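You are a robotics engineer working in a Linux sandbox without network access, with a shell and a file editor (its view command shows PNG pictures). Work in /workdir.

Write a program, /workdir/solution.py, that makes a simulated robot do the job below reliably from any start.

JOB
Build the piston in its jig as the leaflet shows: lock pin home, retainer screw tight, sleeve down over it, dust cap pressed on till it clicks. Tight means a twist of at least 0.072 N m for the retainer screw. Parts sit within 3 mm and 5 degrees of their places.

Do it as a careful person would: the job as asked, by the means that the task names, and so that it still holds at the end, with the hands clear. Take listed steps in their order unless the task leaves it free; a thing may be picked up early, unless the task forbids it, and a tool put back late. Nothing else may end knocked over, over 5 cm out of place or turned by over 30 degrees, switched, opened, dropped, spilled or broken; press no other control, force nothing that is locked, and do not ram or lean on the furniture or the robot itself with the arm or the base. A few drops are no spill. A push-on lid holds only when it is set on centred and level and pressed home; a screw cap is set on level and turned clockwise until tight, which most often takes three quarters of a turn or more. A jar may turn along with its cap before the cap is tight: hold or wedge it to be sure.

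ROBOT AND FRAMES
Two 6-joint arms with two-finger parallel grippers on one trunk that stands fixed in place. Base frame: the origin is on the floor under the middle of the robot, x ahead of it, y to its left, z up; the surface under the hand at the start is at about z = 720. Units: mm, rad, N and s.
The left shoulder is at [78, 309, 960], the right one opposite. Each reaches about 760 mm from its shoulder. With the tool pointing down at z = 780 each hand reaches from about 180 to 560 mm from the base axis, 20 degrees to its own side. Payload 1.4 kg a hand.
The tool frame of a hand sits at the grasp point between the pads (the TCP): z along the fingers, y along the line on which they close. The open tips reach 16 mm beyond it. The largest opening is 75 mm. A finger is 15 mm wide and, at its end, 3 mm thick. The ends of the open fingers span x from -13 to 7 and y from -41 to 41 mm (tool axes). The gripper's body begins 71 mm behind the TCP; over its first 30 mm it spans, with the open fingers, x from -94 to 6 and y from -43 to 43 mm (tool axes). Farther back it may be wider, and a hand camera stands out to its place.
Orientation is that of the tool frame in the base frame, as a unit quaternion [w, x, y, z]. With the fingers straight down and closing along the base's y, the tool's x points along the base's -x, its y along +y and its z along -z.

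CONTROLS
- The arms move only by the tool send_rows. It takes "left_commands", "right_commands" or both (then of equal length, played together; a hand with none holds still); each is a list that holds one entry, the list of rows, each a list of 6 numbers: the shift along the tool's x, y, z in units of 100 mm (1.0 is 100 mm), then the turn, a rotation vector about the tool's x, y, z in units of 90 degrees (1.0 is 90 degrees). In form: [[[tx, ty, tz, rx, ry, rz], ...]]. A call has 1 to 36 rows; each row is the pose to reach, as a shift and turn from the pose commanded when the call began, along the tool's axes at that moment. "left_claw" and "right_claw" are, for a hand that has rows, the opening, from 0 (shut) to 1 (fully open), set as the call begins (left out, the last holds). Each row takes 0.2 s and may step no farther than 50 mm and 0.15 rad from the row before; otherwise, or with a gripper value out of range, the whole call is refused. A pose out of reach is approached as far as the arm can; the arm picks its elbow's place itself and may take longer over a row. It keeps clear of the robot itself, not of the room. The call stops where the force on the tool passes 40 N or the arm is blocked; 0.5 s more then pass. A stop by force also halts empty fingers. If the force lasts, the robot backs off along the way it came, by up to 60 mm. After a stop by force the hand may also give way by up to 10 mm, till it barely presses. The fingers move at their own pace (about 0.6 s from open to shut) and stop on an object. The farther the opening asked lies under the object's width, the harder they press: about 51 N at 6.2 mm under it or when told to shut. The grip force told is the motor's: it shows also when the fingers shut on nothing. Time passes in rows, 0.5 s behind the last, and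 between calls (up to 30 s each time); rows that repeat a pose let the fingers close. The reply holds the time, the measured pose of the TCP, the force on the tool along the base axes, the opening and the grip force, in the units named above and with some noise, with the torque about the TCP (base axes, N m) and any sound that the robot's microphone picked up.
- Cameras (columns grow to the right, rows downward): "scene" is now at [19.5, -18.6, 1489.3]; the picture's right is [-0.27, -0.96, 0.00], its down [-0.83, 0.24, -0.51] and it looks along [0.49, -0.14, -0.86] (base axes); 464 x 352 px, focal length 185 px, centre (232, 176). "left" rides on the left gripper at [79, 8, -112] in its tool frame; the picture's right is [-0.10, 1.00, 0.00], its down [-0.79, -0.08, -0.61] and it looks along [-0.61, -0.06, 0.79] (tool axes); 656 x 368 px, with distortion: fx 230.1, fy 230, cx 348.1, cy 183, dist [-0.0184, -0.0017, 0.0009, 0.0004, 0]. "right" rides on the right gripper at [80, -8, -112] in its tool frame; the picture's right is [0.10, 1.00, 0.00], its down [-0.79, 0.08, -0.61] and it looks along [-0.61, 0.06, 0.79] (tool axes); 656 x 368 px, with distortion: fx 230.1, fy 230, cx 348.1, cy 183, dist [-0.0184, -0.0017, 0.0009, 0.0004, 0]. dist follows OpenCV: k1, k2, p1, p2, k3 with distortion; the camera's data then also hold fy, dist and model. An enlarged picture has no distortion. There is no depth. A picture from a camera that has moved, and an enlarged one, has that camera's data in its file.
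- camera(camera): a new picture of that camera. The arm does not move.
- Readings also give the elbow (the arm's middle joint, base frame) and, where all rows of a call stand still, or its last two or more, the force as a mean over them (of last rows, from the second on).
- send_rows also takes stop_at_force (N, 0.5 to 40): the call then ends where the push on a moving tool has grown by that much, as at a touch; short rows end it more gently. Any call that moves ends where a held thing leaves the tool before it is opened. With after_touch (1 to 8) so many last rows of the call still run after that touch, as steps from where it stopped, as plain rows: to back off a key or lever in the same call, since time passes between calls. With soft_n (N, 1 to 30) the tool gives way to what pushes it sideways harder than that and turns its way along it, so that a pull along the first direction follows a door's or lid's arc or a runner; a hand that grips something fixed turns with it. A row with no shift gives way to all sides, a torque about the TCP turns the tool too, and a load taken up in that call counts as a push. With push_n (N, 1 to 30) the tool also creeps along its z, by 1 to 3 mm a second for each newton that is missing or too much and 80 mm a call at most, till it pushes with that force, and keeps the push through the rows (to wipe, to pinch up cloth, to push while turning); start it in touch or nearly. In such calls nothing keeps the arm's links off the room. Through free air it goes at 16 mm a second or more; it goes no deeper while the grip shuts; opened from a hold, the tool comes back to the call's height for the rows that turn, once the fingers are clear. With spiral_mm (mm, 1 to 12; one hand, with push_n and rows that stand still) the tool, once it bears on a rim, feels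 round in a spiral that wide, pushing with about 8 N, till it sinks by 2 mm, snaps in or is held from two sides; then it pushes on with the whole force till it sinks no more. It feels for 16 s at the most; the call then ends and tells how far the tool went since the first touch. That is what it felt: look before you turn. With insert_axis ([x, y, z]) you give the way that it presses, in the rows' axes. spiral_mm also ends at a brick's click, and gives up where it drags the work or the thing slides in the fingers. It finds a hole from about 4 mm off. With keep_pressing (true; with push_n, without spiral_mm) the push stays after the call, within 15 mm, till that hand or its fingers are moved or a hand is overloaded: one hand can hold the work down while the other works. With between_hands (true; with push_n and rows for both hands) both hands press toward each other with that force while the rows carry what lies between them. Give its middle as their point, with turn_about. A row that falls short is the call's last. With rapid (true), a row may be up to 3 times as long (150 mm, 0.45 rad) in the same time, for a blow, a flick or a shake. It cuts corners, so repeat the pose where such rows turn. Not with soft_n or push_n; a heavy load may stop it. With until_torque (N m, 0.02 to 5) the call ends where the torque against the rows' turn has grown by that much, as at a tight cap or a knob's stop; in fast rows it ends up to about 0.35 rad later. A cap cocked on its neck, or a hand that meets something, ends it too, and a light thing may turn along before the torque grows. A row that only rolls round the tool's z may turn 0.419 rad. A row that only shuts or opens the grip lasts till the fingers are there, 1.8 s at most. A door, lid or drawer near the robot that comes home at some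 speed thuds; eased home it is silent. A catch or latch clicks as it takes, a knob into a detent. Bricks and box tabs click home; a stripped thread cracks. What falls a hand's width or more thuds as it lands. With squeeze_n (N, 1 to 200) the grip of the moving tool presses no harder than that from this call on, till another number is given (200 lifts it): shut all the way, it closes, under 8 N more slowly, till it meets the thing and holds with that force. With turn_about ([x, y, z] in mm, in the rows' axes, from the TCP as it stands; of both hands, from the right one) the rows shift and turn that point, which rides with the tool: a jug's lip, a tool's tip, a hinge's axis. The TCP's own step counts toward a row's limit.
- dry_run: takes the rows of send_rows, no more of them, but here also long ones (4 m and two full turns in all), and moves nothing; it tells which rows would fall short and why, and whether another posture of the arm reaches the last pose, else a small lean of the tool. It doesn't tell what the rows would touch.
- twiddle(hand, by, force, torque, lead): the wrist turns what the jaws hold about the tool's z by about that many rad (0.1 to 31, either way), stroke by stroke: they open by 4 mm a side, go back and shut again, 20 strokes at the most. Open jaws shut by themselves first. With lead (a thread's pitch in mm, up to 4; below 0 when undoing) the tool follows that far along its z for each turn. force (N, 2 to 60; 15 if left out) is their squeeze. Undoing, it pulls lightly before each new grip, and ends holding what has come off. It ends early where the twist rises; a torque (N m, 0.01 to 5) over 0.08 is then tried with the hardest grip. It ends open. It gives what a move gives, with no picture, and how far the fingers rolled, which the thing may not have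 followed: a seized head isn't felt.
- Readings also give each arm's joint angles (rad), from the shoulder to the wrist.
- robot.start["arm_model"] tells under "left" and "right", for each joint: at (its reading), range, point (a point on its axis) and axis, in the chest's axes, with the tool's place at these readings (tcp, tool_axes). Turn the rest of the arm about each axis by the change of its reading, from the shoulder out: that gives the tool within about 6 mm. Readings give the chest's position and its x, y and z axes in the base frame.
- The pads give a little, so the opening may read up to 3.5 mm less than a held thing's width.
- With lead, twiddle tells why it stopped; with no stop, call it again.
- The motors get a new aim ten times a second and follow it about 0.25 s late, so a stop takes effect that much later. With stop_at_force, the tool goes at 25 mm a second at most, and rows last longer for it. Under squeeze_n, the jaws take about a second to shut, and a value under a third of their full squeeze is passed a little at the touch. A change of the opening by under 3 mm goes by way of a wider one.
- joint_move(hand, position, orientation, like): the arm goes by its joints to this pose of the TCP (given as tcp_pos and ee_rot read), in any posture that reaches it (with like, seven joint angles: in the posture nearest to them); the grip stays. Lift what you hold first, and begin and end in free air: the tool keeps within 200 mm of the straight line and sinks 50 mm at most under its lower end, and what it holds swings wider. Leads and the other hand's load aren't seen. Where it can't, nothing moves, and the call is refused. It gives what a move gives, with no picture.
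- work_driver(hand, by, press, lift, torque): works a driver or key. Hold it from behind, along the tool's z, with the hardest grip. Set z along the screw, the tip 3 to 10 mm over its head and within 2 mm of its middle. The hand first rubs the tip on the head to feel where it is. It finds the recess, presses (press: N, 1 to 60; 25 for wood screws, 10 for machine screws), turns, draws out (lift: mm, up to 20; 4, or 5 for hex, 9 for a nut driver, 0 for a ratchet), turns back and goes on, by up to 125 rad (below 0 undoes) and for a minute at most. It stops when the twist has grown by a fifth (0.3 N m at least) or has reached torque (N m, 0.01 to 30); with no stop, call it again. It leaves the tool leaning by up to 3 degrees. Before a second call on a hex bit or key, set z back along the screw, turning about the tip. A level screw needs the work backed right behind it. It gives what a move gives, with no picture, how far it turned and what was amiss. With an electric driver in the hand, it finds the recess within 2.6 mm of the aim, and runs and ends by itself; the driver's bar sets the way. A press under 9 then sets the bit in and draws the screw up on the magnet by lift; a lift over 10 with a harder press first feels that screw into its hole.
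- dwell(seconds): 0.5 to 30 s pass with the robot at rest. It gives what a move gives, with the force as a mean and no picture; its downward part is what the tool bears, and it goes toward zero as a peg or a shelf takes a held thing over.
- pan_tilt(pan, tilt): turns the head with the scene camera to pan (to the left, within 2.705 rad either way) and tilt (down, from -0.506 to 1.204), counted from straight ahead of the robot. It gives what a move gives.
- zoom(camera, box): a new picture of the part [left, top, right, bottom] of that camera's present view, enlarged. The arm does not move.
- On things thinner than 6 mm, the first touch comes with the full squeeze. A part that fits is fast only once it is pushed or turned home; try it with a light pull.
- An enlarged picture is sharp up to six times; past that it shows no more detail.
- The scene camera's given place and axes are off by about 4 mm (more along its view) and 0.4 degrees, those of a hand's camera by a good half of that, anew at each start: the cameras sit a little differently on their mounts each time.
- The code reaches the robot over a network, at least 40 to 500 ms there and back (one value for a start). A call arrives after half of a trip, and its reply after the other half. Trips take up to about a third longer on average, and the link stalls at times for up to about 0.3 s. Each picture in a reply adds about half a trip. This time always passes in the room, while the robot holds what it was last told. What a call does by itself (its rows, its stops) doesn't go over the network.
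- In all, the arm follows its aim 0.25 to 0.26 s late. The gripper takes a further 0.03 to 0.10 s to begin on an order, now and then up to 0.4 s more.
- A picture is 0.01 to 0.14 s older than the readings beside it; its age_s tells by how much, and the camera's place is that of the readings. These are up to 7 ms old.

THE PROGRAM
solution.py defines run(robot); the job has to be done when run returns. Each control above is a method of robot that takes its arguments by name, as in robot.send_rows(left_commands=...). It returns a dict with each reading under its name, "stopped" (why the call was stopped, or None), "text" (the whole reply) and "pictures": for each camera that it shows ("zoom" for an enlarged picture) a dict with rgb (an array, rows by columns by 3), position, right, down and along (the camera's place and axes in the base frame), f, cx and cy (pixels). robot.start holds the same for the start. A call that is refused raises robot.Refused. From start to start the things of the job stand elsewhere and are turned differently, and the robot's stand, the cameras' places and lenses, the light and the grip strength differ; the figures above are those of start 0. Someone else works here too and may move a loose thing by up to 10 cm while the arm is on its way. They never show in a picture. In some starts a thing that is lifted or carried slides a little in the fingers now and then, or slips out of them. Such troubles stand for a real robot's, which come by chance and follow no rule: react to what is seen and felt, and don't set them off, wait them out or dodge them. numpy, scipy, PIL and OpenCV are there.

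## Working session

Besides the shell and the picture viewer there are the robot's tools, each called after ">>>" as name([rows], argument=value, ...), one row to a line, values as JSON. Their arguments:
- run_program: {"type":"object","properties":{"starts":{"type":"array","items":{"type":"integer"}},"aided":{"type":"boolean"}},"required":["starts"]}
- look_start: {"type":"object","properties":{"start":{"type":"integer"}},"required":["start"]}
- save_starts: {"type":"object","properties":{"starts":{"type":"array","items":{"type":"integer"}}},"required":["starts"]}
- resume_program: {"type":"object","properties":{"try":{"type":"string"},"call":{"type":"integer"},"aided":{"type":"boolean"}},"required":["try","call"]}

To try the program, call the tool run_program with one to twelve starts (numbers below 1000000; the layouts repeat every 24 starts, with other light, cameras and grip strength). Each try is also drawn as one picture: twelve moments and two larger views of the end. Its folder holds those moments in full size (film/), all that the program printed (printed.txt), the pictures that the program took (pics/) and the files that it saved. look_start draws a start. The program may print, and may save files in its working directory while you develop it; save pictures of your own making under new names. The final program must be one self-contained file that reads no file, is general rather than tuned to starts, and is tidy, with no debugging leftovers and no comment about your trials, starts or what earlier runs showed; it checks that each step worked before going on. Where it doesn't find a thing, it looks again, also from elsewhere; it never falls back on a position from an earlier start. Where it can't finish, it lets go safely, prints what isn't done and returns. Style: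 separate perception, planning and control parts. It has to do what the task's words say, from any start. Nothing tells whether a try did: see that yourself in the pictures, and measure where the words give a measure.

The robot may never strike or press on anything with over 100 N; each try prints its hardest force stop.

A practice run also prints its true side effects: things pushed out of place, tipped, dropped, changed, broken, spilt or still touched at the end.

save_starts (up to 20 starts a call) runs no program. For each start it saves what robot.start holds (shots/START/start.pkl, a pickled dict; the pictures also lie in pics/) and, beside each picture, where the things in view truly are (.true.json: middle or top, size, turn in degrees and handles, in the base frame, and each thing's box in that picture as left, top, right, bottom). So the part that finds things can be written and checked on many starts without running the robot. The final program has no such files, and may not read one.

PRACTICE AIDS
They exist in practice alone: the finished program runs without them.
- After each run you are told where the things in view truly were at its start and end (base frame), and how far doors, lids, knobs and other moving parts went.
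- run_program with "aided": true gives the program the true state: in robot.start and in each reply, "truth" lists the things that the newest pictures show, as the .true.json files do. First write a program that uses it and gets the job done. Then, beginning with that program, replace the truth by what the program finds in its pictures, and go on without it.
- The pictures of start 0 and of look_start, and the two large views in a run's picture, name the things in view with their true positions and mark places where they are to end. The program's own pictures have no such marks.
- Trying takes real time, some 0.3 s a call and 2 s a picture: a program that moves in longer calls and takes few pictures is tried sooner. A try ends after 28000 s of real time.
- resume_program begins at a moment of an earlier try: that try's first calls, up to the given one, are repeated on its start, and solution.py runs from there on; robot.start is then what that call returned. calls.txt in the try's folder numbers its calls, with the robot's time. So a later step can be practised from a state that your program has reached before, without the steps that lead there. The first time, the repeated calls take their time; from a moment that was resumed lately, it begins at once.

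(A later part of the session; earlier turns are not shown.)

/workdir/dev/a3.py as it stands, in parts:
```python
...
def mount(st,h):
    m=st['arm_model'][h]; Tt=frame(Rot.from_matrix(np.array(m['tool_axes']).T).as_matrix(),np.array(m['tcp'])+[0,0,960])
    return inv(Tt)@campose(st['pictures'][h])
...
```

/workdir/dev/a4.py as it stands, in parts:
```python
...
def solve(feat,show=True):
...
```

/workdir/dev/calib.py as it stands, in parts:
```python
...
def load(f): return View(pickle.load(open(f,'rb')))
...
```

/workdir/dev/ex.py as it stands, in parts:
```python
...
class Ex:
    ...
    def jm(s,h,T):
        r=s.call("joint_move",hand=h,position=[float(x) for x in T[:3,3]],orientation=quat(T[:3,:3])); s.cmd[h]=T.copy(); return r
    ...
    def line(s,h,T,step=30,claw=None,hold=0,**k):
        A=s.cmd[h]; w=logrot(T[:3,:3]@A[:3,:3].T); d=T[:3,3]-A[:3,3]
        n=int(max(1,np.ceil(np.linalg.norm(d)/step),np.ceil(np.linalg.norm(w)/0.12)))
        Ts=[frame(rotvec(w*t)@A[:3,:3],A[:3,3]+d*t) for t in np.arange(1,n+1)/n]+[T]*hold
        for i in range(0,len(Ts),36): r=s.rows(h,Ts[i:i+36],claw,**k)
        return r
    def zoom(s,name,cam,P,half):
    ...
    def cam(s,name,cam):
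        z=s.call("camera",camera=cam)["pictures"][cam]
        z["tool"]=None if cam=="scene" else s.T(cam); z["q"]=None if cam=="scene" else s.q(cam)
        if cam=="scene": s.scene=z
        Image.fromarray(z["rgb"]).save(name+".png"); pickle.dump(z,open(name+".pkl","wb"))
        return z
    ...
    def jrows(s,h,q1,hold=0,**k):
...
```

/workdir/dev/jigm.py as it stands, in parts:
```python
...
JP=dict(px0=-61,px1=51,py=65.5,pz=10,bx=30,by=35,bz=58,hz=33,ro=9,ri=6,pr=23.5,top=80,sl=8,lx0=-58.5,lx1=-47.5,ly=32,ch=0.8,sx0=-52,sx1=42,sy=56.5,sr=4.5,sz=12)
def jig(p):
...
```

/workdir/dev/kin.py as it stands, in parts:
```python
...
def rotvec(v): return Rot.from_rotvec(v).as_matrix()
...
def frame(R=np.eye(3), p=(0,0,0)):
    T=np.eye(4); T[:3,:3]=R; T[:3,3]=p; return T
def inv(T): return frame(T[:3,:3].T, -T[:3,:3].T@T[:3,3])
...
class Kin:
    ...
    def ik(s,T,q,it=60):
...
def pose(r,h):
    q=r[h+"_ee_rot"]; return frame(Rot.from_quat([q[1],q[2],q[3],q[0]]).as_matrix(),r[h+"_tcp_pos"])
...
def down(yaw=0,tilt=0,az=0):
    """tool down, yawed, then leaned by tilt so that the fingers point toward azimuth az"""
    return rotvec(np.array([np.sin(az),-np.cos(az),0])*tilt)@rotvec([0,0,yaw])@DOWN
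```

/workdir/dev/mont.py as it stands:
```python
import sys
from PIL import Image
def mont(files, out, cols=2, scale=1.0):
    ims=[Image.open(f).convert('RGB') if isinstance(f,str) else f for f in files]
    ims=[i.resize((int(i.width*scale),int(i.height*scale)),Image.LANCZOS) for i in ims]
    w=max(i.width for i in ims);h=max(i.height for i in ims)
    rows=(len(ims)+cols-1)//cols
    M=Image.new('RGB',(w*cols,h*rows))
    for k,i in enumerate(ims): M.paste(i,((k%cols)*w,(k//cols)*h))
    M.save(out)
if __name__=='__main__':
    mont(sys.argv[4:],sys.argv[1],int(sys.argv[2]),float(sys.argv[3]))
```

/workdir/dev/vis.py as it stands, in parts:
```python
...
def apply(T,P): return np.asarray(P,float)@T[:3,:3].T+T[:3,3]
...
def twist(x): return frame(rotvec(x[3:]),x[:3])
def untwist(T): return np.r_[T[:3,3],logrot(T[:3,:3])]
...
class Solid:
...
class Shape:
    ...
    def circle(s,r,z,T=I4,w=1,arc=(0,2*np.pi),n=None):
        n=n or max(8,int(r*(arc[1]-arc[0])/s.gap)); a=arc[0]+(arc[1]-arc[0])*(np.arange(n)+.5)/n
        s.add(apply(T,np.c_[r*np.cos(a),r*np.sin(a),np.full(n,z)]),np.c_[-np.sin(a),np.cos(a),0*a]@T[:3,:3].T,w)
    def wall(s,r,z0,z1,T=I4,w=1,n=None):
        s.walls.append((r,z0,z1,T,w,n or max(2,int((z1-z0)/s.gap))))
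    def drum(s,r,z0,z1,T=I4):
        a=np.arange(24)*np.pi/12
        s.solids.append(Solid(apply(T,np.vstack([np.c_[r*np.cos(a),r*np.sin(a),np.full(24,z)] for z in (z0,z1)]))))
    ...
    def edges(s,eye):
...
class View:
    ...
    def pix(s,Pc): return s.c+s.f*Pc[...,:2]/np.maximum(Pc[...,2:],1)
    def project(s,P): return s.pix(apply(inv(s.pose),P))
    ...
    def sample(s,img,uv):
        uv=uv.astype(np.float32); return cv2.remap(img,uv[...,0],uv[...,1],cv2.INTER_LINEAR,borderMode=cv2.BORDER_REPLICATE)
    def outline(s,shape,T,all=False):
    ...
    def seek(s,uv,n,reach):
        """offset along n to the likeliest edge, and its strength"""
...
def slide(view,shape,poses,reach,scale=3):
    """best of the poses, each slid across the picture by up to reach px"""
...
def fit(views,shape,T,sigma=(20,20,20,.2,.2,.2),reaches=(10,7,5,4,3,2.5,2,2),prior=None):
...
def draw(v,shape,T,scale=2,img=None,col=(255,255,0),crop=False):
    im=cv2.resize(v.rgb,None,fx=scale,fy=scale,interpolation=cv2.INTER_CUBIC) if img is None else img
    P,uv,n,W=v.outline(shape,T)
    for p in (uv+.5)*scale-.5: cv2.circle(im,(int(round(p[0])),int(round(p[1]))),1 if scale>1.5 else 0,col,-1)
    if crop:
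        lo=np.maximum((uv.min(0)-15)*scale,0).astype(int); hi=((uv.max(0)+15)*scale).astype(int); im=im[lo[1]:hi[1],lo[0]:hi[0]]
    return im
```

>>> run_program(starts=[4])

```text
start 4: the program crashed; ended at 314 s after 273 calls; force stops 0; side effects: none; picture: runs/011_start4/film.png
truly, at the start (base frame, mm): piston rod middle [714.0, 178.0, 741.0], turned -143.0 degrees; lock pin middle [397.0, -10.0, 729.0], turned -172.0 degrees; cup seal middle [416.0, -287.0, 745.0], turned -97.0 degrees; cup retainer middle [407.0, -366.0, 745.0], turned -97.0 degrees; flanged sleeve middle [473.0, 316.0, 746.0], turned -46.0 degrees; retainer screw middle [522.0, -408.0, 728.0], turned 131.0 degrees; dust cap middle [468.0, 115.0, 730.0], turned 26.0 degrees; white seal board middle [413.0, -312.0, 733.0], turned -97.0 degrees; electric cross screwdriver middle [599.0, -350.0, 879.0], turned -90.0 degrees; way bar (green end pushed in: it drives in; red: o middle [594.0, -350.0, 828.0], slid to 5.0 (shut -5.0, open 5.0); electric cross screwdriver shaft middle [600.0, -350.0, 775.0], turned to -0.0 degrees (shut 0.0, open 360.0)
truly, at the end (base frame, mm): piston rod middle [714.0, 178.0, 741.0], turned -143.0 degrees; lock pin middle [397.0, -10.0, 729.0], turned -172.0 degrees; cup seal middle [416.0, -287.0, 745.0], turned -97.0 degrees; cup retainer middle [407.0, -366.0, 745.0], turned -97.0 degrees; flanged sleeve middle [473.0, 316.0, 746.0], turned -46.0 degrees; retainer screw middle [522.0, -408.0, 728.0], turned 131.0 degrees; dust cap middle [468.0, 115.0, 730.0], turned 26.0 degrees; white seal board middle [413.0, -312.0, 733.0], turned -97.0 degrees; electric cross screwdriver shaft middle [600.0, -350.0, 775.0], turned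 to -0.0 degrees (shut 0.0, open 360.0); way bar (green end pushed in: it drives in; red: o middle [594.0, -350.0, 828.0], slid to 5.0 (shut -5.0, open 5.0); electric cross screwdriver middle [599.0, -350.0, 879.0], turned -90.0 degrees; piston fork middle [580.0, 100.0, 758.0], turned -90.0 degrees; leaflet middle [764.0, -146.0, 853.0], turned -90.0 degrees
truly, parts that move: way bar (green end pushed in: it drives in; red: o slides from -5 (shut) to 5 (open) mm: 5 at the start, 5 to 5 on the way, 5 at the end; electric cross screwdriver shaft turns from 0 (shut) to 360 (open) degrees: -0 at the start, -0 to -0 on the way, -0 at the end
17 -0.   -0.09  0.    0.   -0.03 -0.26 -0.15 -0.21 -0.18]
pulse 3 2 [ 0.01 -0.06  0.    0.    0.03  0.18  0.05  0.09  0.22 -0.08 -0.37  0.   -0.5  -0.59 -0.6  -0.49 -0.32 -0.43]
stair 4 0.09000000000000001 [0.   0.04 0.04 0.04 0.04 0.06 0.34 0.34 0.38 0.53 0.53 0.51 0.75 0.77 0.77 1.02 1.01]
pulse 4 1 [-0.01  0.   -0.    0.   -0.   -0.    0.01  0.21  0.33  0.03 -0.01 -0.02 -0.02 -0.19 -0.29 -0.07 -0.44 -0.33]
pulse 4 2 [-0.06  0.   -0.02 -0.   -0.    0.31  0.41  0.31  0.4  -0.    0.   -0.52 -0.38 -0.51 -0.51 -0.47 -0.55 -0.54]
stair 2 0.096 [0.33 0.59 0.97 0.97 1.01 1.09 1.26 1.41 1.4  1.55 1.92 2.   2.23 2.21 2.21 2.24 2.25]
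pulse 2 1 [ 0.46  0.81  0.77  0.19  0.54  0.79  1.4   0.9   0.7   0.15  0.07  0.1   0.07  0.15  0.04 -0.01  0.01  0.05]
pulse 2 2 [ 1.07  0.71  0.49  0.87  0.73  1.29  1.67  1.82  1.72  0.5   0.06 -0.05  0.29  0.12  0.06  0.02  0.32  0.15]
stair 1 0.156 [0.07 0.09 0.09 0.1  0.11 0.29 0.27 0.3  0.58 0.7  0.85 0.92 1.17 1.31 1.41 1.49 1.58]
pulse 1 1 [-0.08 -0.   -0.   -0.    0.    0.    0.    0.02  0.02 -0.02 -0.02 -0.01 -0.04 -0.01 -0.1   0.01 -0.13 -0.27]
pulse 1 2 [ 0.03 -0.02 -0.   -0.01 -0.02  0.   -0.02  0.   -0.12 -0.26 -0.14 -0.08 -0.34 -0.33 -0.41 -0.38 -0.8  -0.8 ]
stair 0 0.03 [0.11 0.11 0.12 0.14 0.15 0.2  0.2  0.2  0.22 0.43 0.43 0.43 0.44 0.46 0.47 0.61 0.7 ]
pulse 0 1 [ 0.12  0.02  0.08  0.07  0.06  0.23  0.17  0.29  0.23  0.05  0.02  0.01  0.   -0.01  0.01 -0.01  0.04  0.02]
pulse 0 2 [-0.    0.    0.02  0.02  0.02  0.01  0.    0.02  0.02 -0.02 -0.01  0.01 -0.01  0.03  0.   -0.    0.   -0.  ]
Traceback (most recent call last):
  File "solution.py", line 29, in run
    e.rows(h,[K.fk(q0+(qu-q0)*t-s*w) for t in (0.5,1,1)]+[K.fk(qu+(q0-qu)*t+s*w) for t in np.linspace(0,1,nr+1)])
    ~~~~~~^^^^^^^^^^^^^^^^^^^^^^^^^^^^^^^^^^^^^^^^^^^^^^^^^^^^^^^^^^^^^^^^^^^^^^^^^^^^^^^^^^^^^^^^^^^^^^^^^^^^^^^
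  File "/workdir/dev/ex.py", line 37, in rows
    r=s.call("send_rows",**k); s.cmd[h]=Ts[-1].copy()
  File "/workdir/dev/ex.py", line 21, in call
    r=getattr(s.r,name)(**k)
Refused: row 1 steps farther than a row can; nothing moved
```

```bash
cd /workdir; head -15 runs/011_start4/printed.txt
```

```text
stair 3 0.08399999999999999 [0.   0.   0.   0.01 0.01 0.01 0.58 0.57 0.58 0.56 0.6  0.59 0.59 0.55 0.56 0.56 0.56]
pulse 3 1 [-0.01  0.02 -0.    0.01  0.01 -0.03  0.01  0.07  0.17 -0.   -0.09  0.    0.   -0.03 -0.26 -0.15 -0.21 -0.18]
pulse 3 2 [ 0.01 -0.06  0.    0.    0.03  0.18  0.05  0.09  0.22 -0.08 -0.37  0.   -0.5  -0.59 -0.6  -0.49 -0.32 -0.43]
stair 4 0.09000000000000001 [0.   0.04 0.04 0.04 0.04 0.06 0.34 0.34 0.38 0.53 0.53 0.51 0.75 0.77 0.77 1.02 1.01]
pulse 4 1 [-0.01  0.   -0.    0.   -0.   -0.    0.01  0.21  0.33  0.03 -0.01 -0.02 -0.02 -0.19 -0.29 -0.07 -0.44 -0.33]
pulse 4 2 [-0.06  0.   -0.02 -0.   -0.    0.31  0.41  0.31  0.4  -0.    0.   -0.52 -0.38 -0.51 -0.51 -0.47 -0.55 -0.54]
stair 2 0.096 [0.33 0.59 0.97 0.97 1.01 1.09 1.26 1.41 1.4  1.55 1.92 2.   2.23 2.21 2.21 2.24 2.25]
pulse 2 1 [ 0.46  0.81  0.77  0.19  0.54  0.79  1.4   0.9   0.7   0.15  0.07  0.1   0.07  0.15  0.04 -0.01  0.01  0.05]
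pulse 2 2 [ 1.07  0.71  0.49  0.87  0.73  1.29  1.67  1.82  1.72  0.5   0.06 -0.05  0.29  0.12  0.06  0.02  0.32  0.15]
stair 1 0.156 [0.07 0.09 0.09 0.1  0.11 0.29 0.27 0.3  0.58 0.7  0.85 0.92 1.17 1.31 1.41 1.49 1.58]
pulse 1 1 [-0.08 -0.   -0.   -0.    0.    0.    0.    0.02  0.02 -0.02 -0.02 -0.01 -0.04 -0.01 -0.1   0.01 -0.13 -0.27]
pulse 1 2 [ 0.03 -0.02 -0.   -0.01 -0.02  0.   -0.02  0.   -0.12 -0.26 -0.14 -0.08 -0.34 -0.33 -0.41 -0.38 -0.8  -0.8 ]
stair 0 0.03 [0.11 0.11 0.12 0.14 0.15 0.2  0.2  0.2  0.22 0.43 0.43 0.43 0.44 0.46 0.47 0.61 0.7 ]
pulse 0 1 [ 0.12  0.02  0.08  0.07  0.06  0.23  0.17  0.29  0.23  0.05  0.02  0.01  0.   -0.01  0.01 -0.01  0.04  0.02]
pulse 0 2 [-0.    0.    0.02  0.02  0.02  0.01  0.    0.02  0.02 -0.02 -0.01  0.01 -0.01  0.03  0.   -0.    0.   -0.  ]
```

```bash
cd /workdir; cat > solution.py <<'EOF'
import sys; sys.path.insert(0,'/workdir/dev')
from ex import *
D=np.radians
def run(robot):
    e=Ex(robot)
    home={h:frame(down(0),[260,y,980]) for h,y in (("left",430),("right",-430))}
    for h in home: e.jm(h,home[h])
    tr={t["name"]:t for t in robot.camera(camera="scene")["truth"]}
    pickle.dump(tr,open("truth.pkl","wb"))
    drv=np.array(tr["electric cross screwdriver"]["centre"]); J=np.array([drv[0]-69,drv[1]+250,760])
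    rng=np.random.default_rng(1)
    e.cam("scene","scene"); e.zoom("s_jig","scene",J,85)
    todo={(649,-450):["piston rod","lock pin"],(599,-400):["flanged sleeve","retainer screw"],(599,-200):["dust cap","cup seal","cup retainer","electric cross screwdriver"]}[tuple(int(x) for x in drv[:2])]
    for name in todo:
        P=np.array(tr[name]["centre"]) if name in tr else np.array([459,-54,728.]); tag=name.split()[-1]
        for h in ("right","left"):
          n=0
          for tries in range(3000):
            if n>=(5 if h=="right" else 3): break
            base=np.array([60,300 if h=="left" else -300]); a0=np.arctan2(*(P[:2]-base)[::-1])
            R=down(a0+rng.uniform(-1.8,1.8),rng.uniform(0,1.1),a0+rng.uniform(-1.5,1.5))
            d=rng.uniform(60,130)+(80 if tag=="screwdriver" else 0); at=np.array([rng.uniform(-10,40),rng.uniform(-.4,.4)*(d+110),d])
            if tag=="screwdriver": P=drv-[0,0,40]
            T=frame(R,P-R@at); j=(J-T[:3,3])@R; c=(np.r_[j,1]@inv(e.mount[h]).T)[:3]
            if c[2]<100 or abs(c[0]/c[2])>1.0 or not -0.5<c[1]/c[2]<0.0: continue
            pts=np.array([[0,40,16],[0,-40,16],[-94,0,-71],[90,0,-110],[0,0,-100]])@R.T+T[:3,3]
            if pts[:,2].min()<825 or np.linalg.norm(pts[:,:2]-drv[:2],axis=1).min()<90 or pts[:,0].max()>J[0]+120: continue
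            q,err=e.K[h].ik(T,[0,0.3,1.5,1.2,1.57,0],60); lim=e.K[h].lim
            if err>0.1 or (q<lim[:,0]+0.08).any() or (q>lim[:,1]-0.08).any() or q[2]<0.25: continue
            e.jrows(h,q,hold=2); e.jrows(h,fq(e,h),hold=4)
            e.zoom(f"{tag}_{h}{n}_jig",h,J,100); e.zoom(f"{tag}_{h}{n}",h,P,{"screwdriver":140,"screw":30}.get(tag,62))
            n+=1
          if n: e.jm(h,home[h])
    if drv[0]>640:
        for k,R in enumerate([rotvec([0,-0.6,0])@rotvec([np.pi/2*0.99,0,0])@down(np.pi/2*x) for x in (0,1,-1)]):
            T=frame(R,[380,0,1000]); q,err=e.K["right"].ik(T,[0,0.3,1.5,1.2,1.57,0],200); print(q,err)
            e.jrows("right",q,hold=2); e.cam("scene","scene"); z=e.zoom(f"grip{k}","scene",e.T("right")[:3,3]-70*e.T("right")[:3,2],150); pickle.dump(e.T("right"),open(f"gripT{k}.pkl","wb"))
def fq(e,h): return e.K[h].ik(e.T(h),e.q(h))[0]
EOF
```

```text
(no output)
```

>>> run_program(starts=[1,7,3], aided=true)

```text
start 1: the program ran to its end; ended at 138 s after 82 calls; force stops 0; side effects: none; picture: runs/012_start1/film.png
truly, at the start (base frame, mm): piston rod middle [452.0, -198.0, 736.0], turned 14.0 degrees; lock pin middle [430.0, -258.0, 729.0], turned 67.0 degrees; cup seal middle [465.0, -397.0, 745.0], turned -69.0 degrees; cup retainer middle [493.0, -472.0, 745.0], turned -69.0 degrees; flanged sleeve middle [462.0, 113.0, 746.0], turned -157.0 degrees; dust cap middle [430.0, -25.0, 730.0], turned 72.0 degrees; white seal board middle [474.0, -420.0, 733.0], turned -69.0 degrees; electric cross screwdriver middle [649.0, -450.0, 879.0], turned -90.0 degrees
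truly, at the end (base frame, mm): piston rod middle [452.0, -198.0, 736.0], turned 14.0 degrees; lock pin middle [430.0, -258.0, 729.0], turned 67.0 degrees; cup seal middle [465.0, -397.0, 745.0], turned -69.0 degrees; flanged sleeve middle [462.0, 113.0, 746.0], turned -157.0 degrees; dust cap middle [430.0, -25.0, 730.0], turned 72.0 degrees; piston fork middle [630.0, 0.0, 758.0], turned -90.0 degrees
truly, parts that move: electric cross screwdriver shaft turns from 0 (shut) to 360 (open) degrees: -0 at the start, -0 to -0 on the way, -0 at the end; way bar (green end pushed in: it drives in; red: o slides from -5 (shut) to 5 (open) mm: 5 at the start, 5 to 5 on the way, 5 at the end
[ 0.36  0.4   2.17 -0.96  0.37  0.94] 2.6533338634067628e-06
[ 0.43  0.19  2.4  -1.    0.44 -0.63] 9.239274953560456e-06
[ 0.37  0.57  2.25 -1.2   0.37  2.06] 88.80734198862568

start 7: the program ran to its end; ended at 95 s after 73 calls; force stops 0; side effects: none; picture: runs/012_start7/film.png
truly, at the start (base frame, mm): piston rod middle [502.0, 196.0, 741.0], turned -1.0 degrees; lock pin middle [640.0, -88.0, 729.0], turned -47.0 degrees; cup seal middle [429.0, -375.0, 745.0], turned -117.0 degrees; cup retainer middle [392.0, -446.0, 745.0], turned -117.0 degrees; flanged sleeve middle [395.0, -154.0, 746.0], turned -60.0 degrees; retainer screw middle [459.0, -54.0, 728.0], turned 104.0 degrees; dust cap middle [295.0, 48.0, 730.0], turned -81.0 degrees; white seal board middle [417.0, -398.0, 733.0], turned -117.0 degrees; electric cross screwdriver middle [599.0, -400.0, 879.0], turned -90.0 degrees
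truly, at the end (base frame, mm): piston rod middle [502.0, 196.0, 741.0], turned -1.0 degrees; lock pin middle [640.0, -88.0, 729.0], turned -47.0 degrees; cup seal middle [429.0, -375.0, 745.0], turned -117.0 degrees; cup retainer middle [392.0, -446.0, 745.0], turned -117.0 degrees; flanged sleeve middle [395.0, -154.0, 746.0], turned -60.0 degrees; retainer screw middle [459.0, -54.0, 728.0], turned 104.0 degrees; dust cap middle [295.0, 48.0, 730.0], turned -81.0 degrees; white seal board middle [417.0, -398.0, 733.0], turned -117.0 degrees; electric cross screwdriver middle [599.0, -400.0, 879.0], turned -90.0 degrees; way bar (green end pushed in: it drives in; red: o middle [594.0, -400.0, 828.0], slid to 5.0 (shut -5.0, open 5.0)
truly, parts that move: electric cross screwdriver shaft turns from 0 (shut) to 360 (open) degrees: -0 at the start, -0 to -0 on the way, -0 at the end; way bar (green end pushed in: it drives in; red: o slides from -5 (shut) to 5 (open) mm: 5 at the start, 5 to 5 on the way, 5 at the end

start 3: the program ran to its end; ended at 152 s after 117 calls; force stops 2, the hardest at 68 N; side effects: none; picture: runs/012_start3/film.png
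truly, at the start (base frame, mm): piston rod middle [428.0, 29.0, 739.0], turned -142.0 degrees; lock pin middle [393.0, -13.0, 729.0], turned 160.0 degrees; cup seal middle [458.0, -172.0, 745.0], turned -82.0 degrees; cup retainer middle [469.0, -251.0, 745.0], turned -82.0 degrees; flanged sleeve middle [315.0, 54.0, 746.0], turned 95.0 degrees; retainer screw middle [298.0, -9.0, 728.0], turned -170.0 degrees; dust cap middle [627.0, 117.0, 730.0], turned -73.0 degrees; white seal board middle [461.0, -196.0, 733.0], turned -82.0 degrees; electric cross screwdriver middle [599.0, -200.0, 879.0], turned -90.0 degrees; way bar (green end pushed in: it drives in; red: o middle [594.0, -200.0, 828.0], slid to 5.0 (shut -5.0, open 5.0); electric cross screwdriver shaft middle [600.0, -200.0, 775.0], turned to -0.0 degrees (shut 0.0, open 360.0); piston fork middle [580.0, 250.0, 758.0], turned -90.0 degrees
truly, at the end (base frame, mm): piston rod middle [428.0, 29.0, 739.0], turned -142.0 degrees; lock pin middle [393.0, -13.0, 729.0], turned 160.0 degrees; cup seal middle [458.0, -172.0, 745.0], turned -82.0 degrees; cup retainer middle [469.0, -251.0, 745.0], turned -82.0 degrees; flanged sleeve middle [315.0, 54.0, 746.0], turned 95.0 degrees; retainer screw middle [298.0, -9.0, 728.0], turned -170.0 degrees; dust cap middle [627.0, 117.0, 730.0], turned -73.0 degrees; white seal board middle [461.0, -196.0, 733.0], turned -82.0 degrees; electric cross screwdriver middle [603.0, -200.0, 879.0], turned -58.0 degrees; way bar (green end pushed in: it drives in; red: o middle [597.0, -203.0, 829.0], slid to 5.0 (shut -5.0, open 5.0); piston fork middle [580.0, 250.0, 758.0], turned -90.0 degrees
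truly, parts that move: way bar (green end pushed in: it drives in; red: o slides from -5 (shut) to 5 (open) mm: 5 at the start, 5 to 5 on the way, 5 at the end; electric cross screwdriver shaft turns from 0 (shut) to 360 (open) degrees: -0 at the start, -154.3 to -0 on the way, -153.4 at the end
```

```bash
cd /workdir/dev; python3 - <<'EOF'
from calib import *
# rectify gripper pictures onto tool planes
ims=[]
for k,(a,b) in ((0,(0,2)),(1,(1,2))):
    v=load(f'../runs/012_start1/grip{k}.pkl'); T=pickle.load(open(f'../runs/012_start1/gripT{k}.pkl','rb'))
    e=apply(inv(T),v.pose[:3,3]); print(e)
    a=1 if abs(e[0])>abs(e[1]) else 0
    U,Z=np.meshgrid(np.arange(-140,140,0.5),np.arange(-220,40,0.5)); P=np.zeros(U.shape+(3,)); P[...,a]=U; P[...,2]=Z
    uv=v.project(apply(T,P.reshape(-1,3))).reshape(U.shape+(2,))
    im=np.clip(v.sample(v.rgb,uv).astype(float)*1.8,0,255).astype(np.uint8)
    for u in range(-120,140,20): cv2.line(im,(int((u+140)*2),0),(int((u+140)*2),520),(255,255,0) if u==0 else (90,90,160),1); cv2.putText(im,str(u),(int((u+140)*2)-10,515),0,0.35,(255,255,0))
    for z in range(-200,40,20): cv2.line(im,(0,int((z+220)*2)),(560,int((z+220)*2)),(255,255,0) if z==0 else (90,90,160),1); cv2.putText(im,str(z),(0,int((z+220)*2)),0,0.35,(255,255,0))
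    ims.append(Image.fromarray(im))
mont(ims,'/tmp/a.png',2,1.3)
import glob
fs=sorted(f for f in glob.glob('../runs/012_start1/rod_*.png') if 'jig' not in f)[:8]
mont([Image.open(f).crop((128,0,528,373)) for f in fs],'/tmp/b.png',4,0.95)
EOF
```

```text
[ 10.7950767  603.59378969 -31.61935119]
[-613.88235036   35.50793028  -30.54794267]
```

View /tmp/a.png

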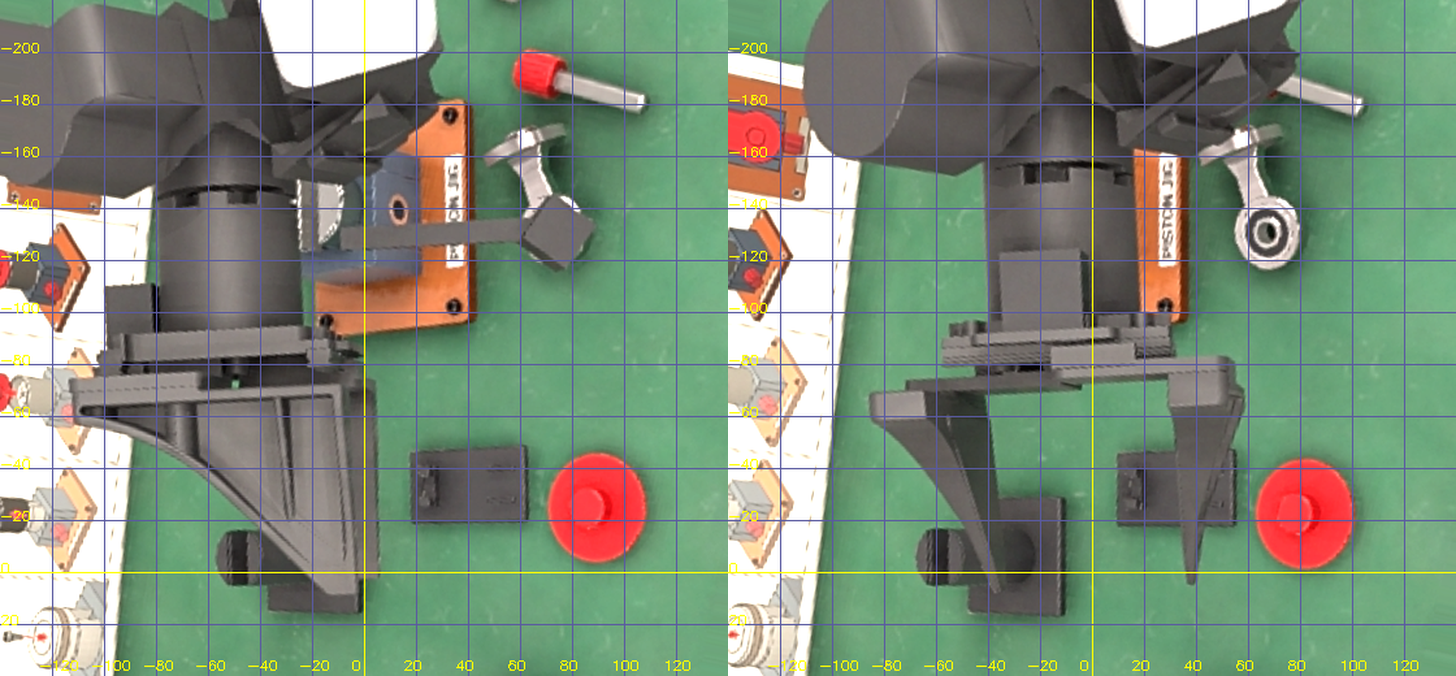

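View /tmp/b.png

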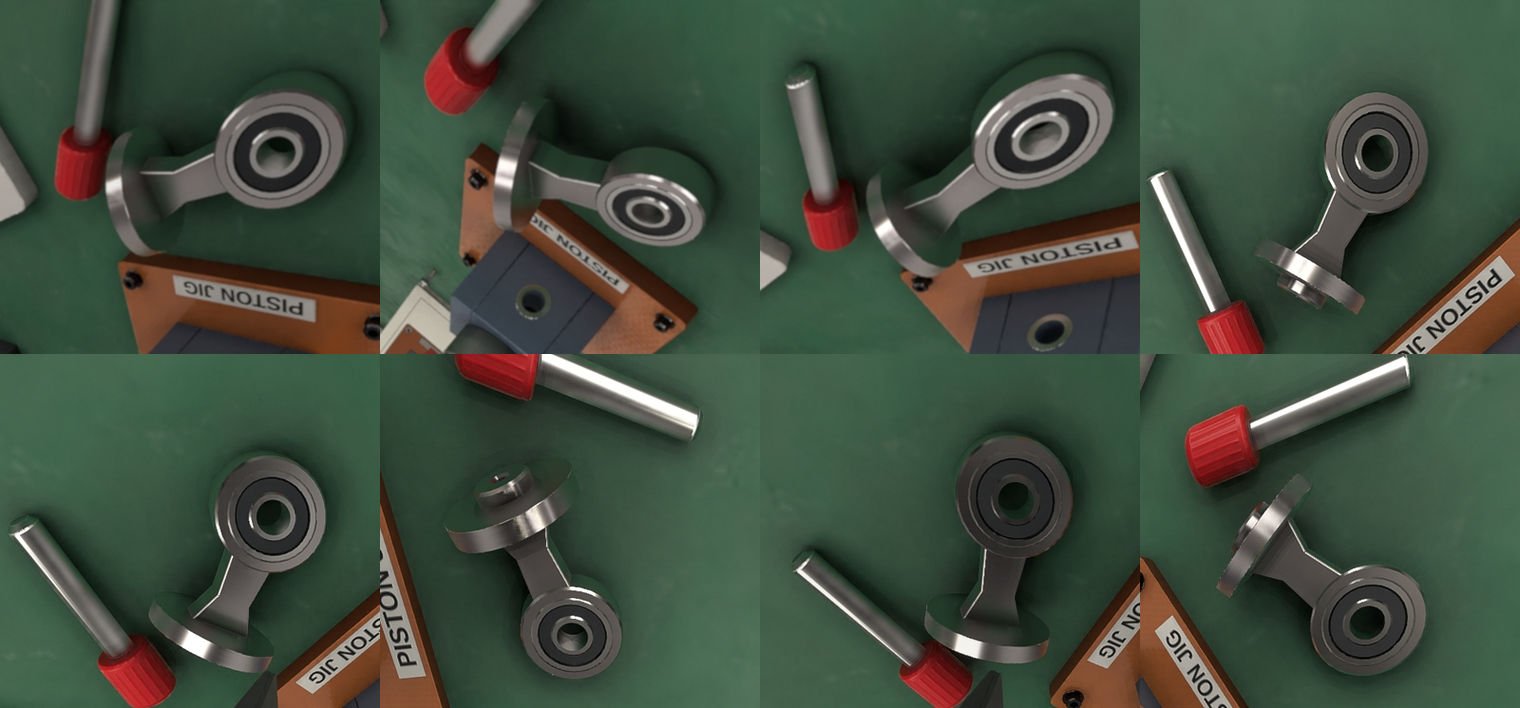

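```bash
cd /workdir/dev; python3 - <<'EOF'
from calib import *
import glob
fs=[]
for run,tag,n in ((3,'seal',3),(3,'retainer',3),(3,'cap',2),(7,'sleeve',2),(7,'screw',2),(3,'screwdriver',3)):
    g=sorted(f for f in glob.glob(f'../runs/012_start{run}/{tag}_*.png') if 'jig' not in f); print(tag,len(g)); fs+=g[::-1][:n] if tag!='screwdriver' else g[::2][:n]
mont([Image.open(f).crop((178,36,478,336)) if 'driver' not in f else Image.open(f).crop((141,0,514,373)).resize((300,300)) for f in fs],'/tmp/b.png',5,1)
EOF
```

```text
seal 8
retainer 6
cap 4
sleeve 8
screw 8
screwdriver 8
```

View /tmp/b.png

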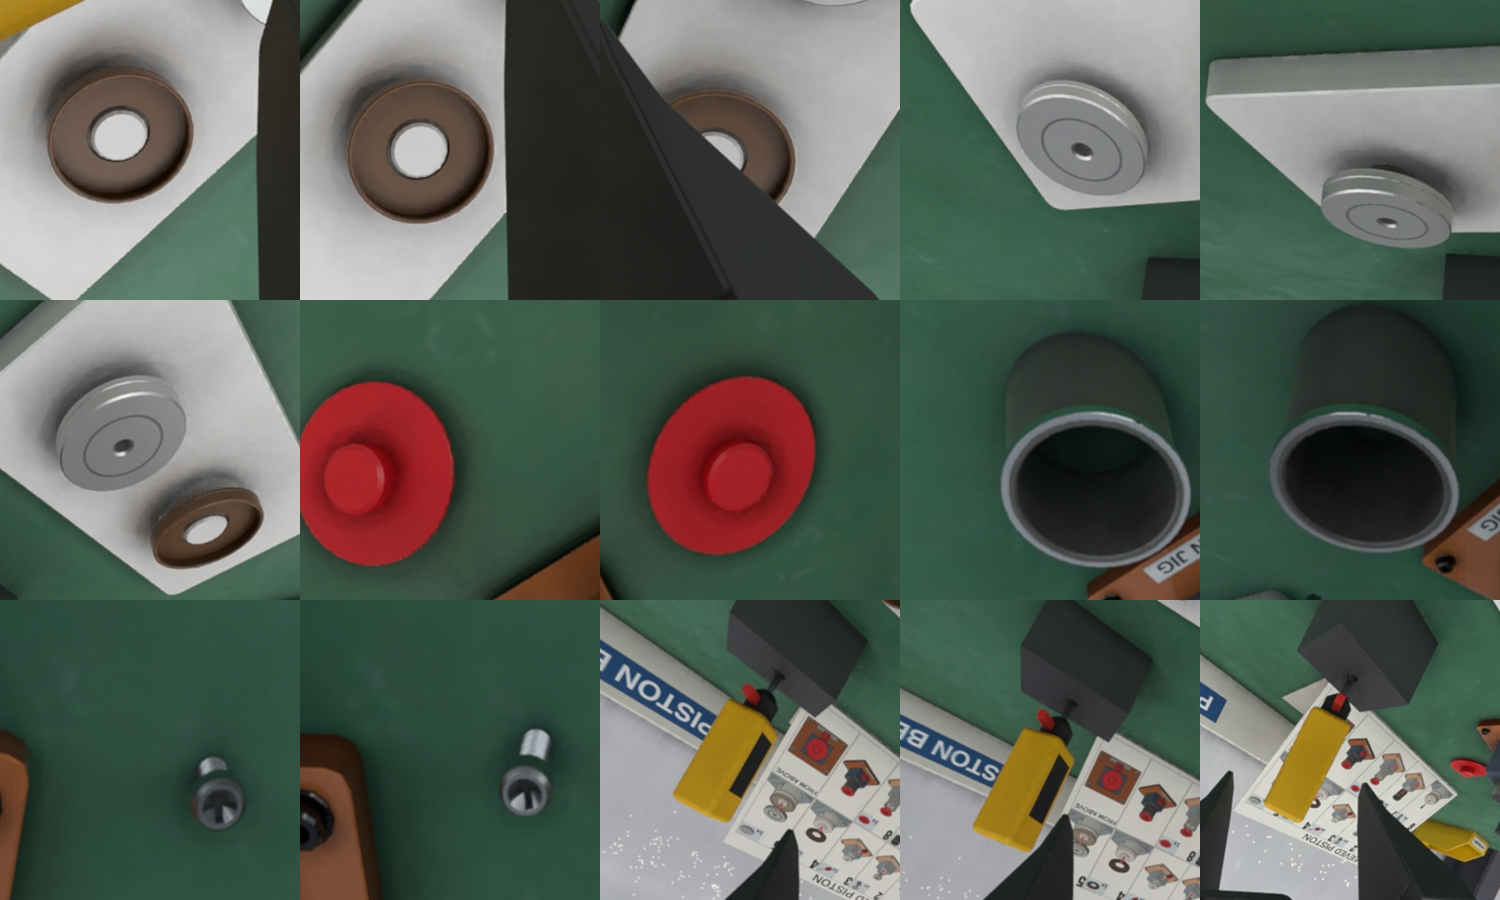

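```bash
cd /workdir/dev; cat >> jigm.py <<'EOF'
JP.update(px0=-62.47,px1=50.58,pz=10.1,bx=30.84,by=34.96,bz=57.7,hz=33.5,ro=9.17,ri=5.36,pr=23.75,top=80,sl=7.74,lx0=-59.81,lx1=-47.98,ly=32.96,ch=0.05)
EOF
cat >> calib.py <<'EOF'
def shared(make,par,free,views,T,reaches=(10,8,6,4,3,3,2.5,2.5),psig=2.,tsig=(10,10,10,.1,.1,.1),shift=1.0):
    par=dict(par); p0=dict(par); S=np.zeros((len(views),2)); T0=T
    for reach in reaches:
        sh=make(par); obs=[]
        for k,v in enumerate(views):
            i,P,uv,n,W=v.outline(sh,T,all=True); uv=uv+S[k]
            off,g=v.seek(uv[i],n[i],reach) if len(i) else (np.zeros(0),np.zeros(0))
            obs.append((i,uv[i]+off[:,None]*n[i],n[i],W[i]*g/(g+0.04)))
        def res(sh,k,T):
            v=views[k]; i,m,n,w=obs[k]; M=inv(v.pose)@T
            return ((m-S[k]-v.pix(apply(M,sh.edges(inv(M)[:3,3])[0][i])))*n).sum(1)
        for it in range(3):
            sh=make(par); shs=[make({**par,f:par[f]+0.01}) for f in free]; F=len(free)
            N=F+6+2*len(views); H=np.diag(1/np.r_[[psig]*F,tsig,[shift]*(2*len(views))]**2)
            b=H@np.r_[[p0[f]-par[f] for f in free],-untwist(inv(T0)@T),-S.ravel()]; rms=[]
            for k in range(len(views)):
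                r=res(sh,k,T); J=np.zeros((len(r),N))
                for j,s in enumerate(shs): J[:,j]=-(res(s,k,T)-r)/0.01
                for j in range(6):
                    e=np.zeros(6); e[j]=0.01 if j<3 else 1e-4; J[:,F+j]=-(res(sh,k,T@twist(e))-r)/e[j]
                J[:,F+6+2*k:F+8+2*k]=obs[k][2]
                w=obs[k][3]/(1+(r/(0.35*reach))**2)**2*0.3
                H+=J.T@(J*w[:,None]); b+=J.T@(w*r); rms.append(np.mean(np.abs(r)<1))
            x=np.linalg.solve(H,b)
            for j,f in enumerate(free): par[f]+=x[j]
            T=T@twist(x[F:F+6]); S+=x[F+6:].reshape(-1,2)
    sd=np.sqrt(np.diag(np.linalg.inv(H)))
    print(' '.join(f"{f}={par[f]:.2f}({sd[j]:.2f})" for j,f in enumerate(free))); print('inl',np.round(rms,2),'shift',np.abs(S).max().round(1),'T',T[:3,3].round(2),T[:3,2].round(3))
    for v,s in zip(views,S): v.c=v.c+s
    return par,T
def posed(run,tag,J):
    import glob
    from jigm import jig,JP
    sh=jig(JP); T0=frame(p=J); out=[]
    for f in sorted(glob.glob(f'../runs/{run}/{tag}_*_jig.pkl')):
        v=load(f); r=slide(v,sh,[frame(rotvec(v.pose[:3,2]*a),T0[:3,3]) for a in np.radians([-6,-3,0,3,6])],70)
        if not r: continue
        T,q,H=fit([v],sh,r[0][1],reaches=(14,12,10,8,6,4,3,2,2))
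        if q<0.8 or len(v.outline(sh,T)[0])<300: continue
        p=load(f.replace('_jig','')); p.pose=T0@inv(T)@p.pose; out.append(p)
    return out
EOF
cat > parts.py <<'EOF'
from vis import *
FACE=rotvec([0,np.pi/2,0])
def G(p): return type('G',(),p)
RP=dict(r=23.5,t=7,br=8,bh=12,ez=-46.5,er=19.5,et=6,r1=13.5,r2=8,r3=5.2,sw=10,sw2=6.5,sz=-8,st=4,hr=2.5)
def rod(p):
    s=Shape();g=G(p)
    for z in (0,g.t): s.circle(g.r,z,n=60)
    s.wall(g.r,0,g.t,n=3); s.drum(g.r,0,g.t)
    s.circle(g.br,g.bh,n=24); s.circle(g.br,g.t,n=24,w=.5); s.wall(g.br,g.t,g.bh,n=2); s.drum(g.br,0,g.bh); s.circle(g.hr,g.bh,n=10)
    E=frame(FACE,[0,0,g.ez]); s.wall(g.er,-g.et,g.et,E,n=5); s.drum(g.er,-g.et,g.et,E)
    for x in (-g.et,g.et):
        s.circle(g.er,x,E,n=50); s.circle(g.r1,x,E,n=40); s.circle(g.r2,x,E,n=24); s.circle(g.r3,x,E,n=16,w=.5)
    zb=g.ez+18.5
    for x in (-g.st,g.st):
        for y in (-1,1):
            s.line([x,y*g.sw,0],[x,y*g.sw,g.sz],n=4); s.line([x,y*g.sw,g.sz],[x,y*g.sw2,zb],n=10)
    s.solids.append(Solid([[x,y*w,z] for x in (-g.st,g.st) for y in (-1,1) for w,z in ((g.sw,1),(g.sw,g.sz),(g.sw2,zb-1))]))
    return s
PP=dict(r=5,l=57,kr=11,k0=-21.5,k1=-1.5,ke=-23,kc=9.5,tr=4,tl=56)
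def pin(p):
    s=Shape();g=G(p)
    s.wall(g.r,1,g.l-2,n=30); s.drum(g.r,0,g.l); s.circle(g.tr,g.l,n=16)
    s.wall(g.kr,g.k0,g.k1,n=10); s.drum(g.kr,g.k0,g.k1); s.circle(g.kr,g.k0,n=30); s.circle(g.kr,g.k1,n=30)
    s.circle(g.kc,g.ke,n=30); s.circle(g.kc,0,n=30); s.drum(g.kc,g.ke,0)
    return s
SP=dict(r=24.5,ri=23,h=7,hr=9.5,fl=2,br=8,bh=4.5,rb=24.3)
def seal(p):
    s=Shape();g=G(p)
    s.circle(g.r,g.h,n=70); s.circle(g.ri,g.h,n=70); s.circle(g.rb,0,n=70); s.wall(g.r,0,g.h,n=3); s.drum(g.r,0,g.fl); s.circle(g.hr,g.fl,n=30)
    return s
TP=dict(r=22,h=7.5,ring=13,hr=2.8,r0=22,z0=0.5,top=8)
def retainer(p):
    s=Shape();g=G(p)
    s.circle(g.r,g.h,n=70); s.circle(g.r0,g.z0,n=70); s.wall(g.r,0,g.h,n=3); s.drum(g.r,g.z0,g.h); s.circle(g.ring,g.top,n=40,w=.5); s.circle(g.hr,g.top,n=16)
    return s
CP=dict(r=29.3,z0=4,z1=6,kr=10,kz=17.5,kc=8.5,top=19,sr=24.5)
def cap(p):
    s=Shape();g=G(p)
    s.circle(g.r,g.z1,n=80); s.circle(g.r,g.z0,n=80); s.drum(g.r,g.z0,g.z1); s.wall(g.kr,g.z1,g.kz,n=6); s.drum(g.kr,g.z1,g.kz); s.circle(g.kr,g.kz,n=30); s.circle(g.kr,g.z1,n=30,w=.5);s.circle(g.kc,g.top,n=30,w=.5)
    return s
VP=dict(r=27.3,fr=29.3,h=52,ri=26.5,ri2=25,z2=50.5,fz=49.5)
def sleeve(p):
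    s=Shape();g=G(p)
    s.circle(g.fr,g.h,n=80); s.circle(g.ri,g.h,n=80); s.circle(g.fr,g.fz,n=80,w=.5); s.circle(g.r,0,n=80); s.wall(g.r,1,g.fz-1,n=24); s.drum(g.r,0,g.fz); s.drum(g.fr,g.fz,g.h)
    return s
WP=dict(r=2.5,l=12,hr=4.6,hz=2.5,tr=3.6,top=3.6,rr=2.6)
def screw(p):
    s=Shape();g=G(p)
    s.wall(g.r,-g.l+.5,0,n=12); s.drum(g.r,-g.l,0); s.circle(g.r,-g.l,n=12); s.circle(g.hr,0,n=24); s.circle(g.hr,g.hz,n=24); s.wall(g.hr,0,g.hz,n=3); s.drum(g.hr,0,g.hz); s.circle(g.tr,g.top,n=20); s.circle(g.rr,g.top,n=16)
    return s
EOF
cat > a8.py <<'EOF'
from calib import *; from parts import *
np.set_printoptions(precision=2,suppress=True,linewidth=190)
J={1:[580,-200,720],7:[530,-150,720],3:[530,50,720]}; ims=[]
def go(run,tag,make,par,free,poses,**k):
    vs=posed(f'012_start{run}',tag,J[run]); print(tag,len(vs)); sh=make(par)
    best=max(((np.mean([fit([v],sh,T,sigma=(1e-3,)*6,reaches=(3,))[1] for v in vs]),i,T) for i,T in enumerate([fit(vs,sh,T,sigma=(5,5,5,.2,.2,.2),reaches=(14,12,10,8,6,4))[0] for T in poses])))
    print(best[0]); par,T=shared(make,par,free,vs,best[2],**k)
    for v in vs[:3]: ims.append(Image.fromarray(draw(v,make(par),T,1.6,crop=True)))
    return par,T
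def lying(c,az,tilt,roll,mid):
    R=rotvec([0,0,az])@rotvec([0,tilt,0])@rotvec([0,0,roll]); return frame(R,np.array(c)-R@[0,0,mid])
D=np.radians
go(1,'rod',rod,RP,list(RP),[lying([452,-198,736],D(a),D(75),0,-27) for a in range(-100,-60,8)])
go(1,'pin',pin,PP,[k for k in PP if k!='tl'],[lying([430,-258,729],D(a),D(96),0,17) for a in (150,157,164)])
go(3,'seal',seal,SP,['r','ri','h','hr','fl'],[frame(p=[458,-172,742])],tsig=(5,5,5,.005,.005,.005))
go(3,'retainer',retainer,TP,['r','h','ring','hr','r0','z0'],[frame(p=[469,-251,741])],tsig=(5,5,5,.005,.005,.005))
go(3,'cap',cap,CP,['r','z0','z1','kr','kz','kc'],[frame(p=[627,117,720])],tsig=(5,5,5,.005,.005,.005))
go(7,'sleeve',sleeve,VP,['r','fr','h','ri','fz'],[frame(p=[395,-154,720])],tsig=(5,5,5,.005,.005,.005))
go(7,'screw',screw,WP,list(WP),[frame(p=[459,-54,732])],tsig=(5,5,5,.005,.005,.005),shift=2)
mont([i.resize((260,int(260*i.height/i.width))) if i.width>i.height else i.resize((int(260*i.width/i.height),260)) for i in ims],'/tmp/a.png',6)
EOF
python3 a8.py
```

```text
rod 8
0.5663195459979726
r=23.64(0.13) t=6.96(0.14) br=7.84(0.26) bh=12.11(0.18) ez=-46.42(0.12) er=19.36(0.05) et=6.27(0.12) r1=13.30(0.05) r2=8.03(0.06) r3=5.88(0.09) sw=10.14(0.16) sw2=5.18(0.23) sz=-8.58(0.88) st=3.88(0.20) hr=2.18(0.57)
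inl [0.73 0.52 0.71 0.68 0.68 0.69 0.67 0.72] shift 1.5 T [ 447.81 -224.05  741.91] [-0.21 -0.95  0.25]
pin 6
0.4367849961989387
r=5.52(0.04) l=57.17(0.35) kr=11.46(0.07) k0=-21.71(0.28) k1=-0.71(0.27) ke=-23.30(0.29) kc=8.87(0.20) tr=3.50(0.33)
inl [0.61 0.68 0.62 0.72 0.69 0.75] shift 0.4 T [ 448.25 -261.7   730.36] [-0.92  0.39 -0.1 ]
seal 4
0.35517596593962303
r=23.74(0.10) ri=23.74(0.11) h=7.44(0.22) hr=8.97(0.19) fl=1.90(0.31)
inl [0.57 0.58 0.38 0.45] shift 1.3 T [ 460.21 -173.14  742.45] [ 0. -0.  1.]
retainer 4
0.40334179817401294
r=22.33(0.14) h=6.99(0.23) ring=13.04(0.26) hr=3.65(0.31) r0=21.65(0.63) z0=0.24(0.60)
inl [0.54 0.52 0.51 0.49] shift 0.5 T [ 472.18 -251.56  742.33] [-0.03  0.07  1.  ]
cap 3
0.2361848937440616
r=28.40(0.14) z0=3.82(0.69) z1=6.84(0.57) kr=10.04(0.14) kz=16.94(0.62) kc=8.69(0.29)
inl [0.49 0.44 0.52] shift 0.2 T [626.9  119.   723.37] [-0.06 -0.02  1.  ]
sleeve 8
0.30206819331248685
r=27.27(0.09) fr=29.10(0.08) h=52.07(0.25) ri=27.02(0.09) fz=50.92(0.32)
inl [0.43 0.45 0.42 0.39 0.49 0.45 0.41 0.38] shift 0.5 T [ 399.8  -153.7   720.18] [ 0.01 -0.01  1.  ]
screw 8
0.1415710185214562
r=2.35(0.09) l=12.13(0.38) hr=4.43(0.05) hz=2.46(0.26) tr=3.98(0.07) top=3.27(0.24) rr=2.47(0.07)
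inl [0.63 0.58 0.48 0.55 0.56 0.59 0.62 0.66] shift 1.4 T [459.75 -53.79 732.52] [-0.02  0.05  1.  ]
```

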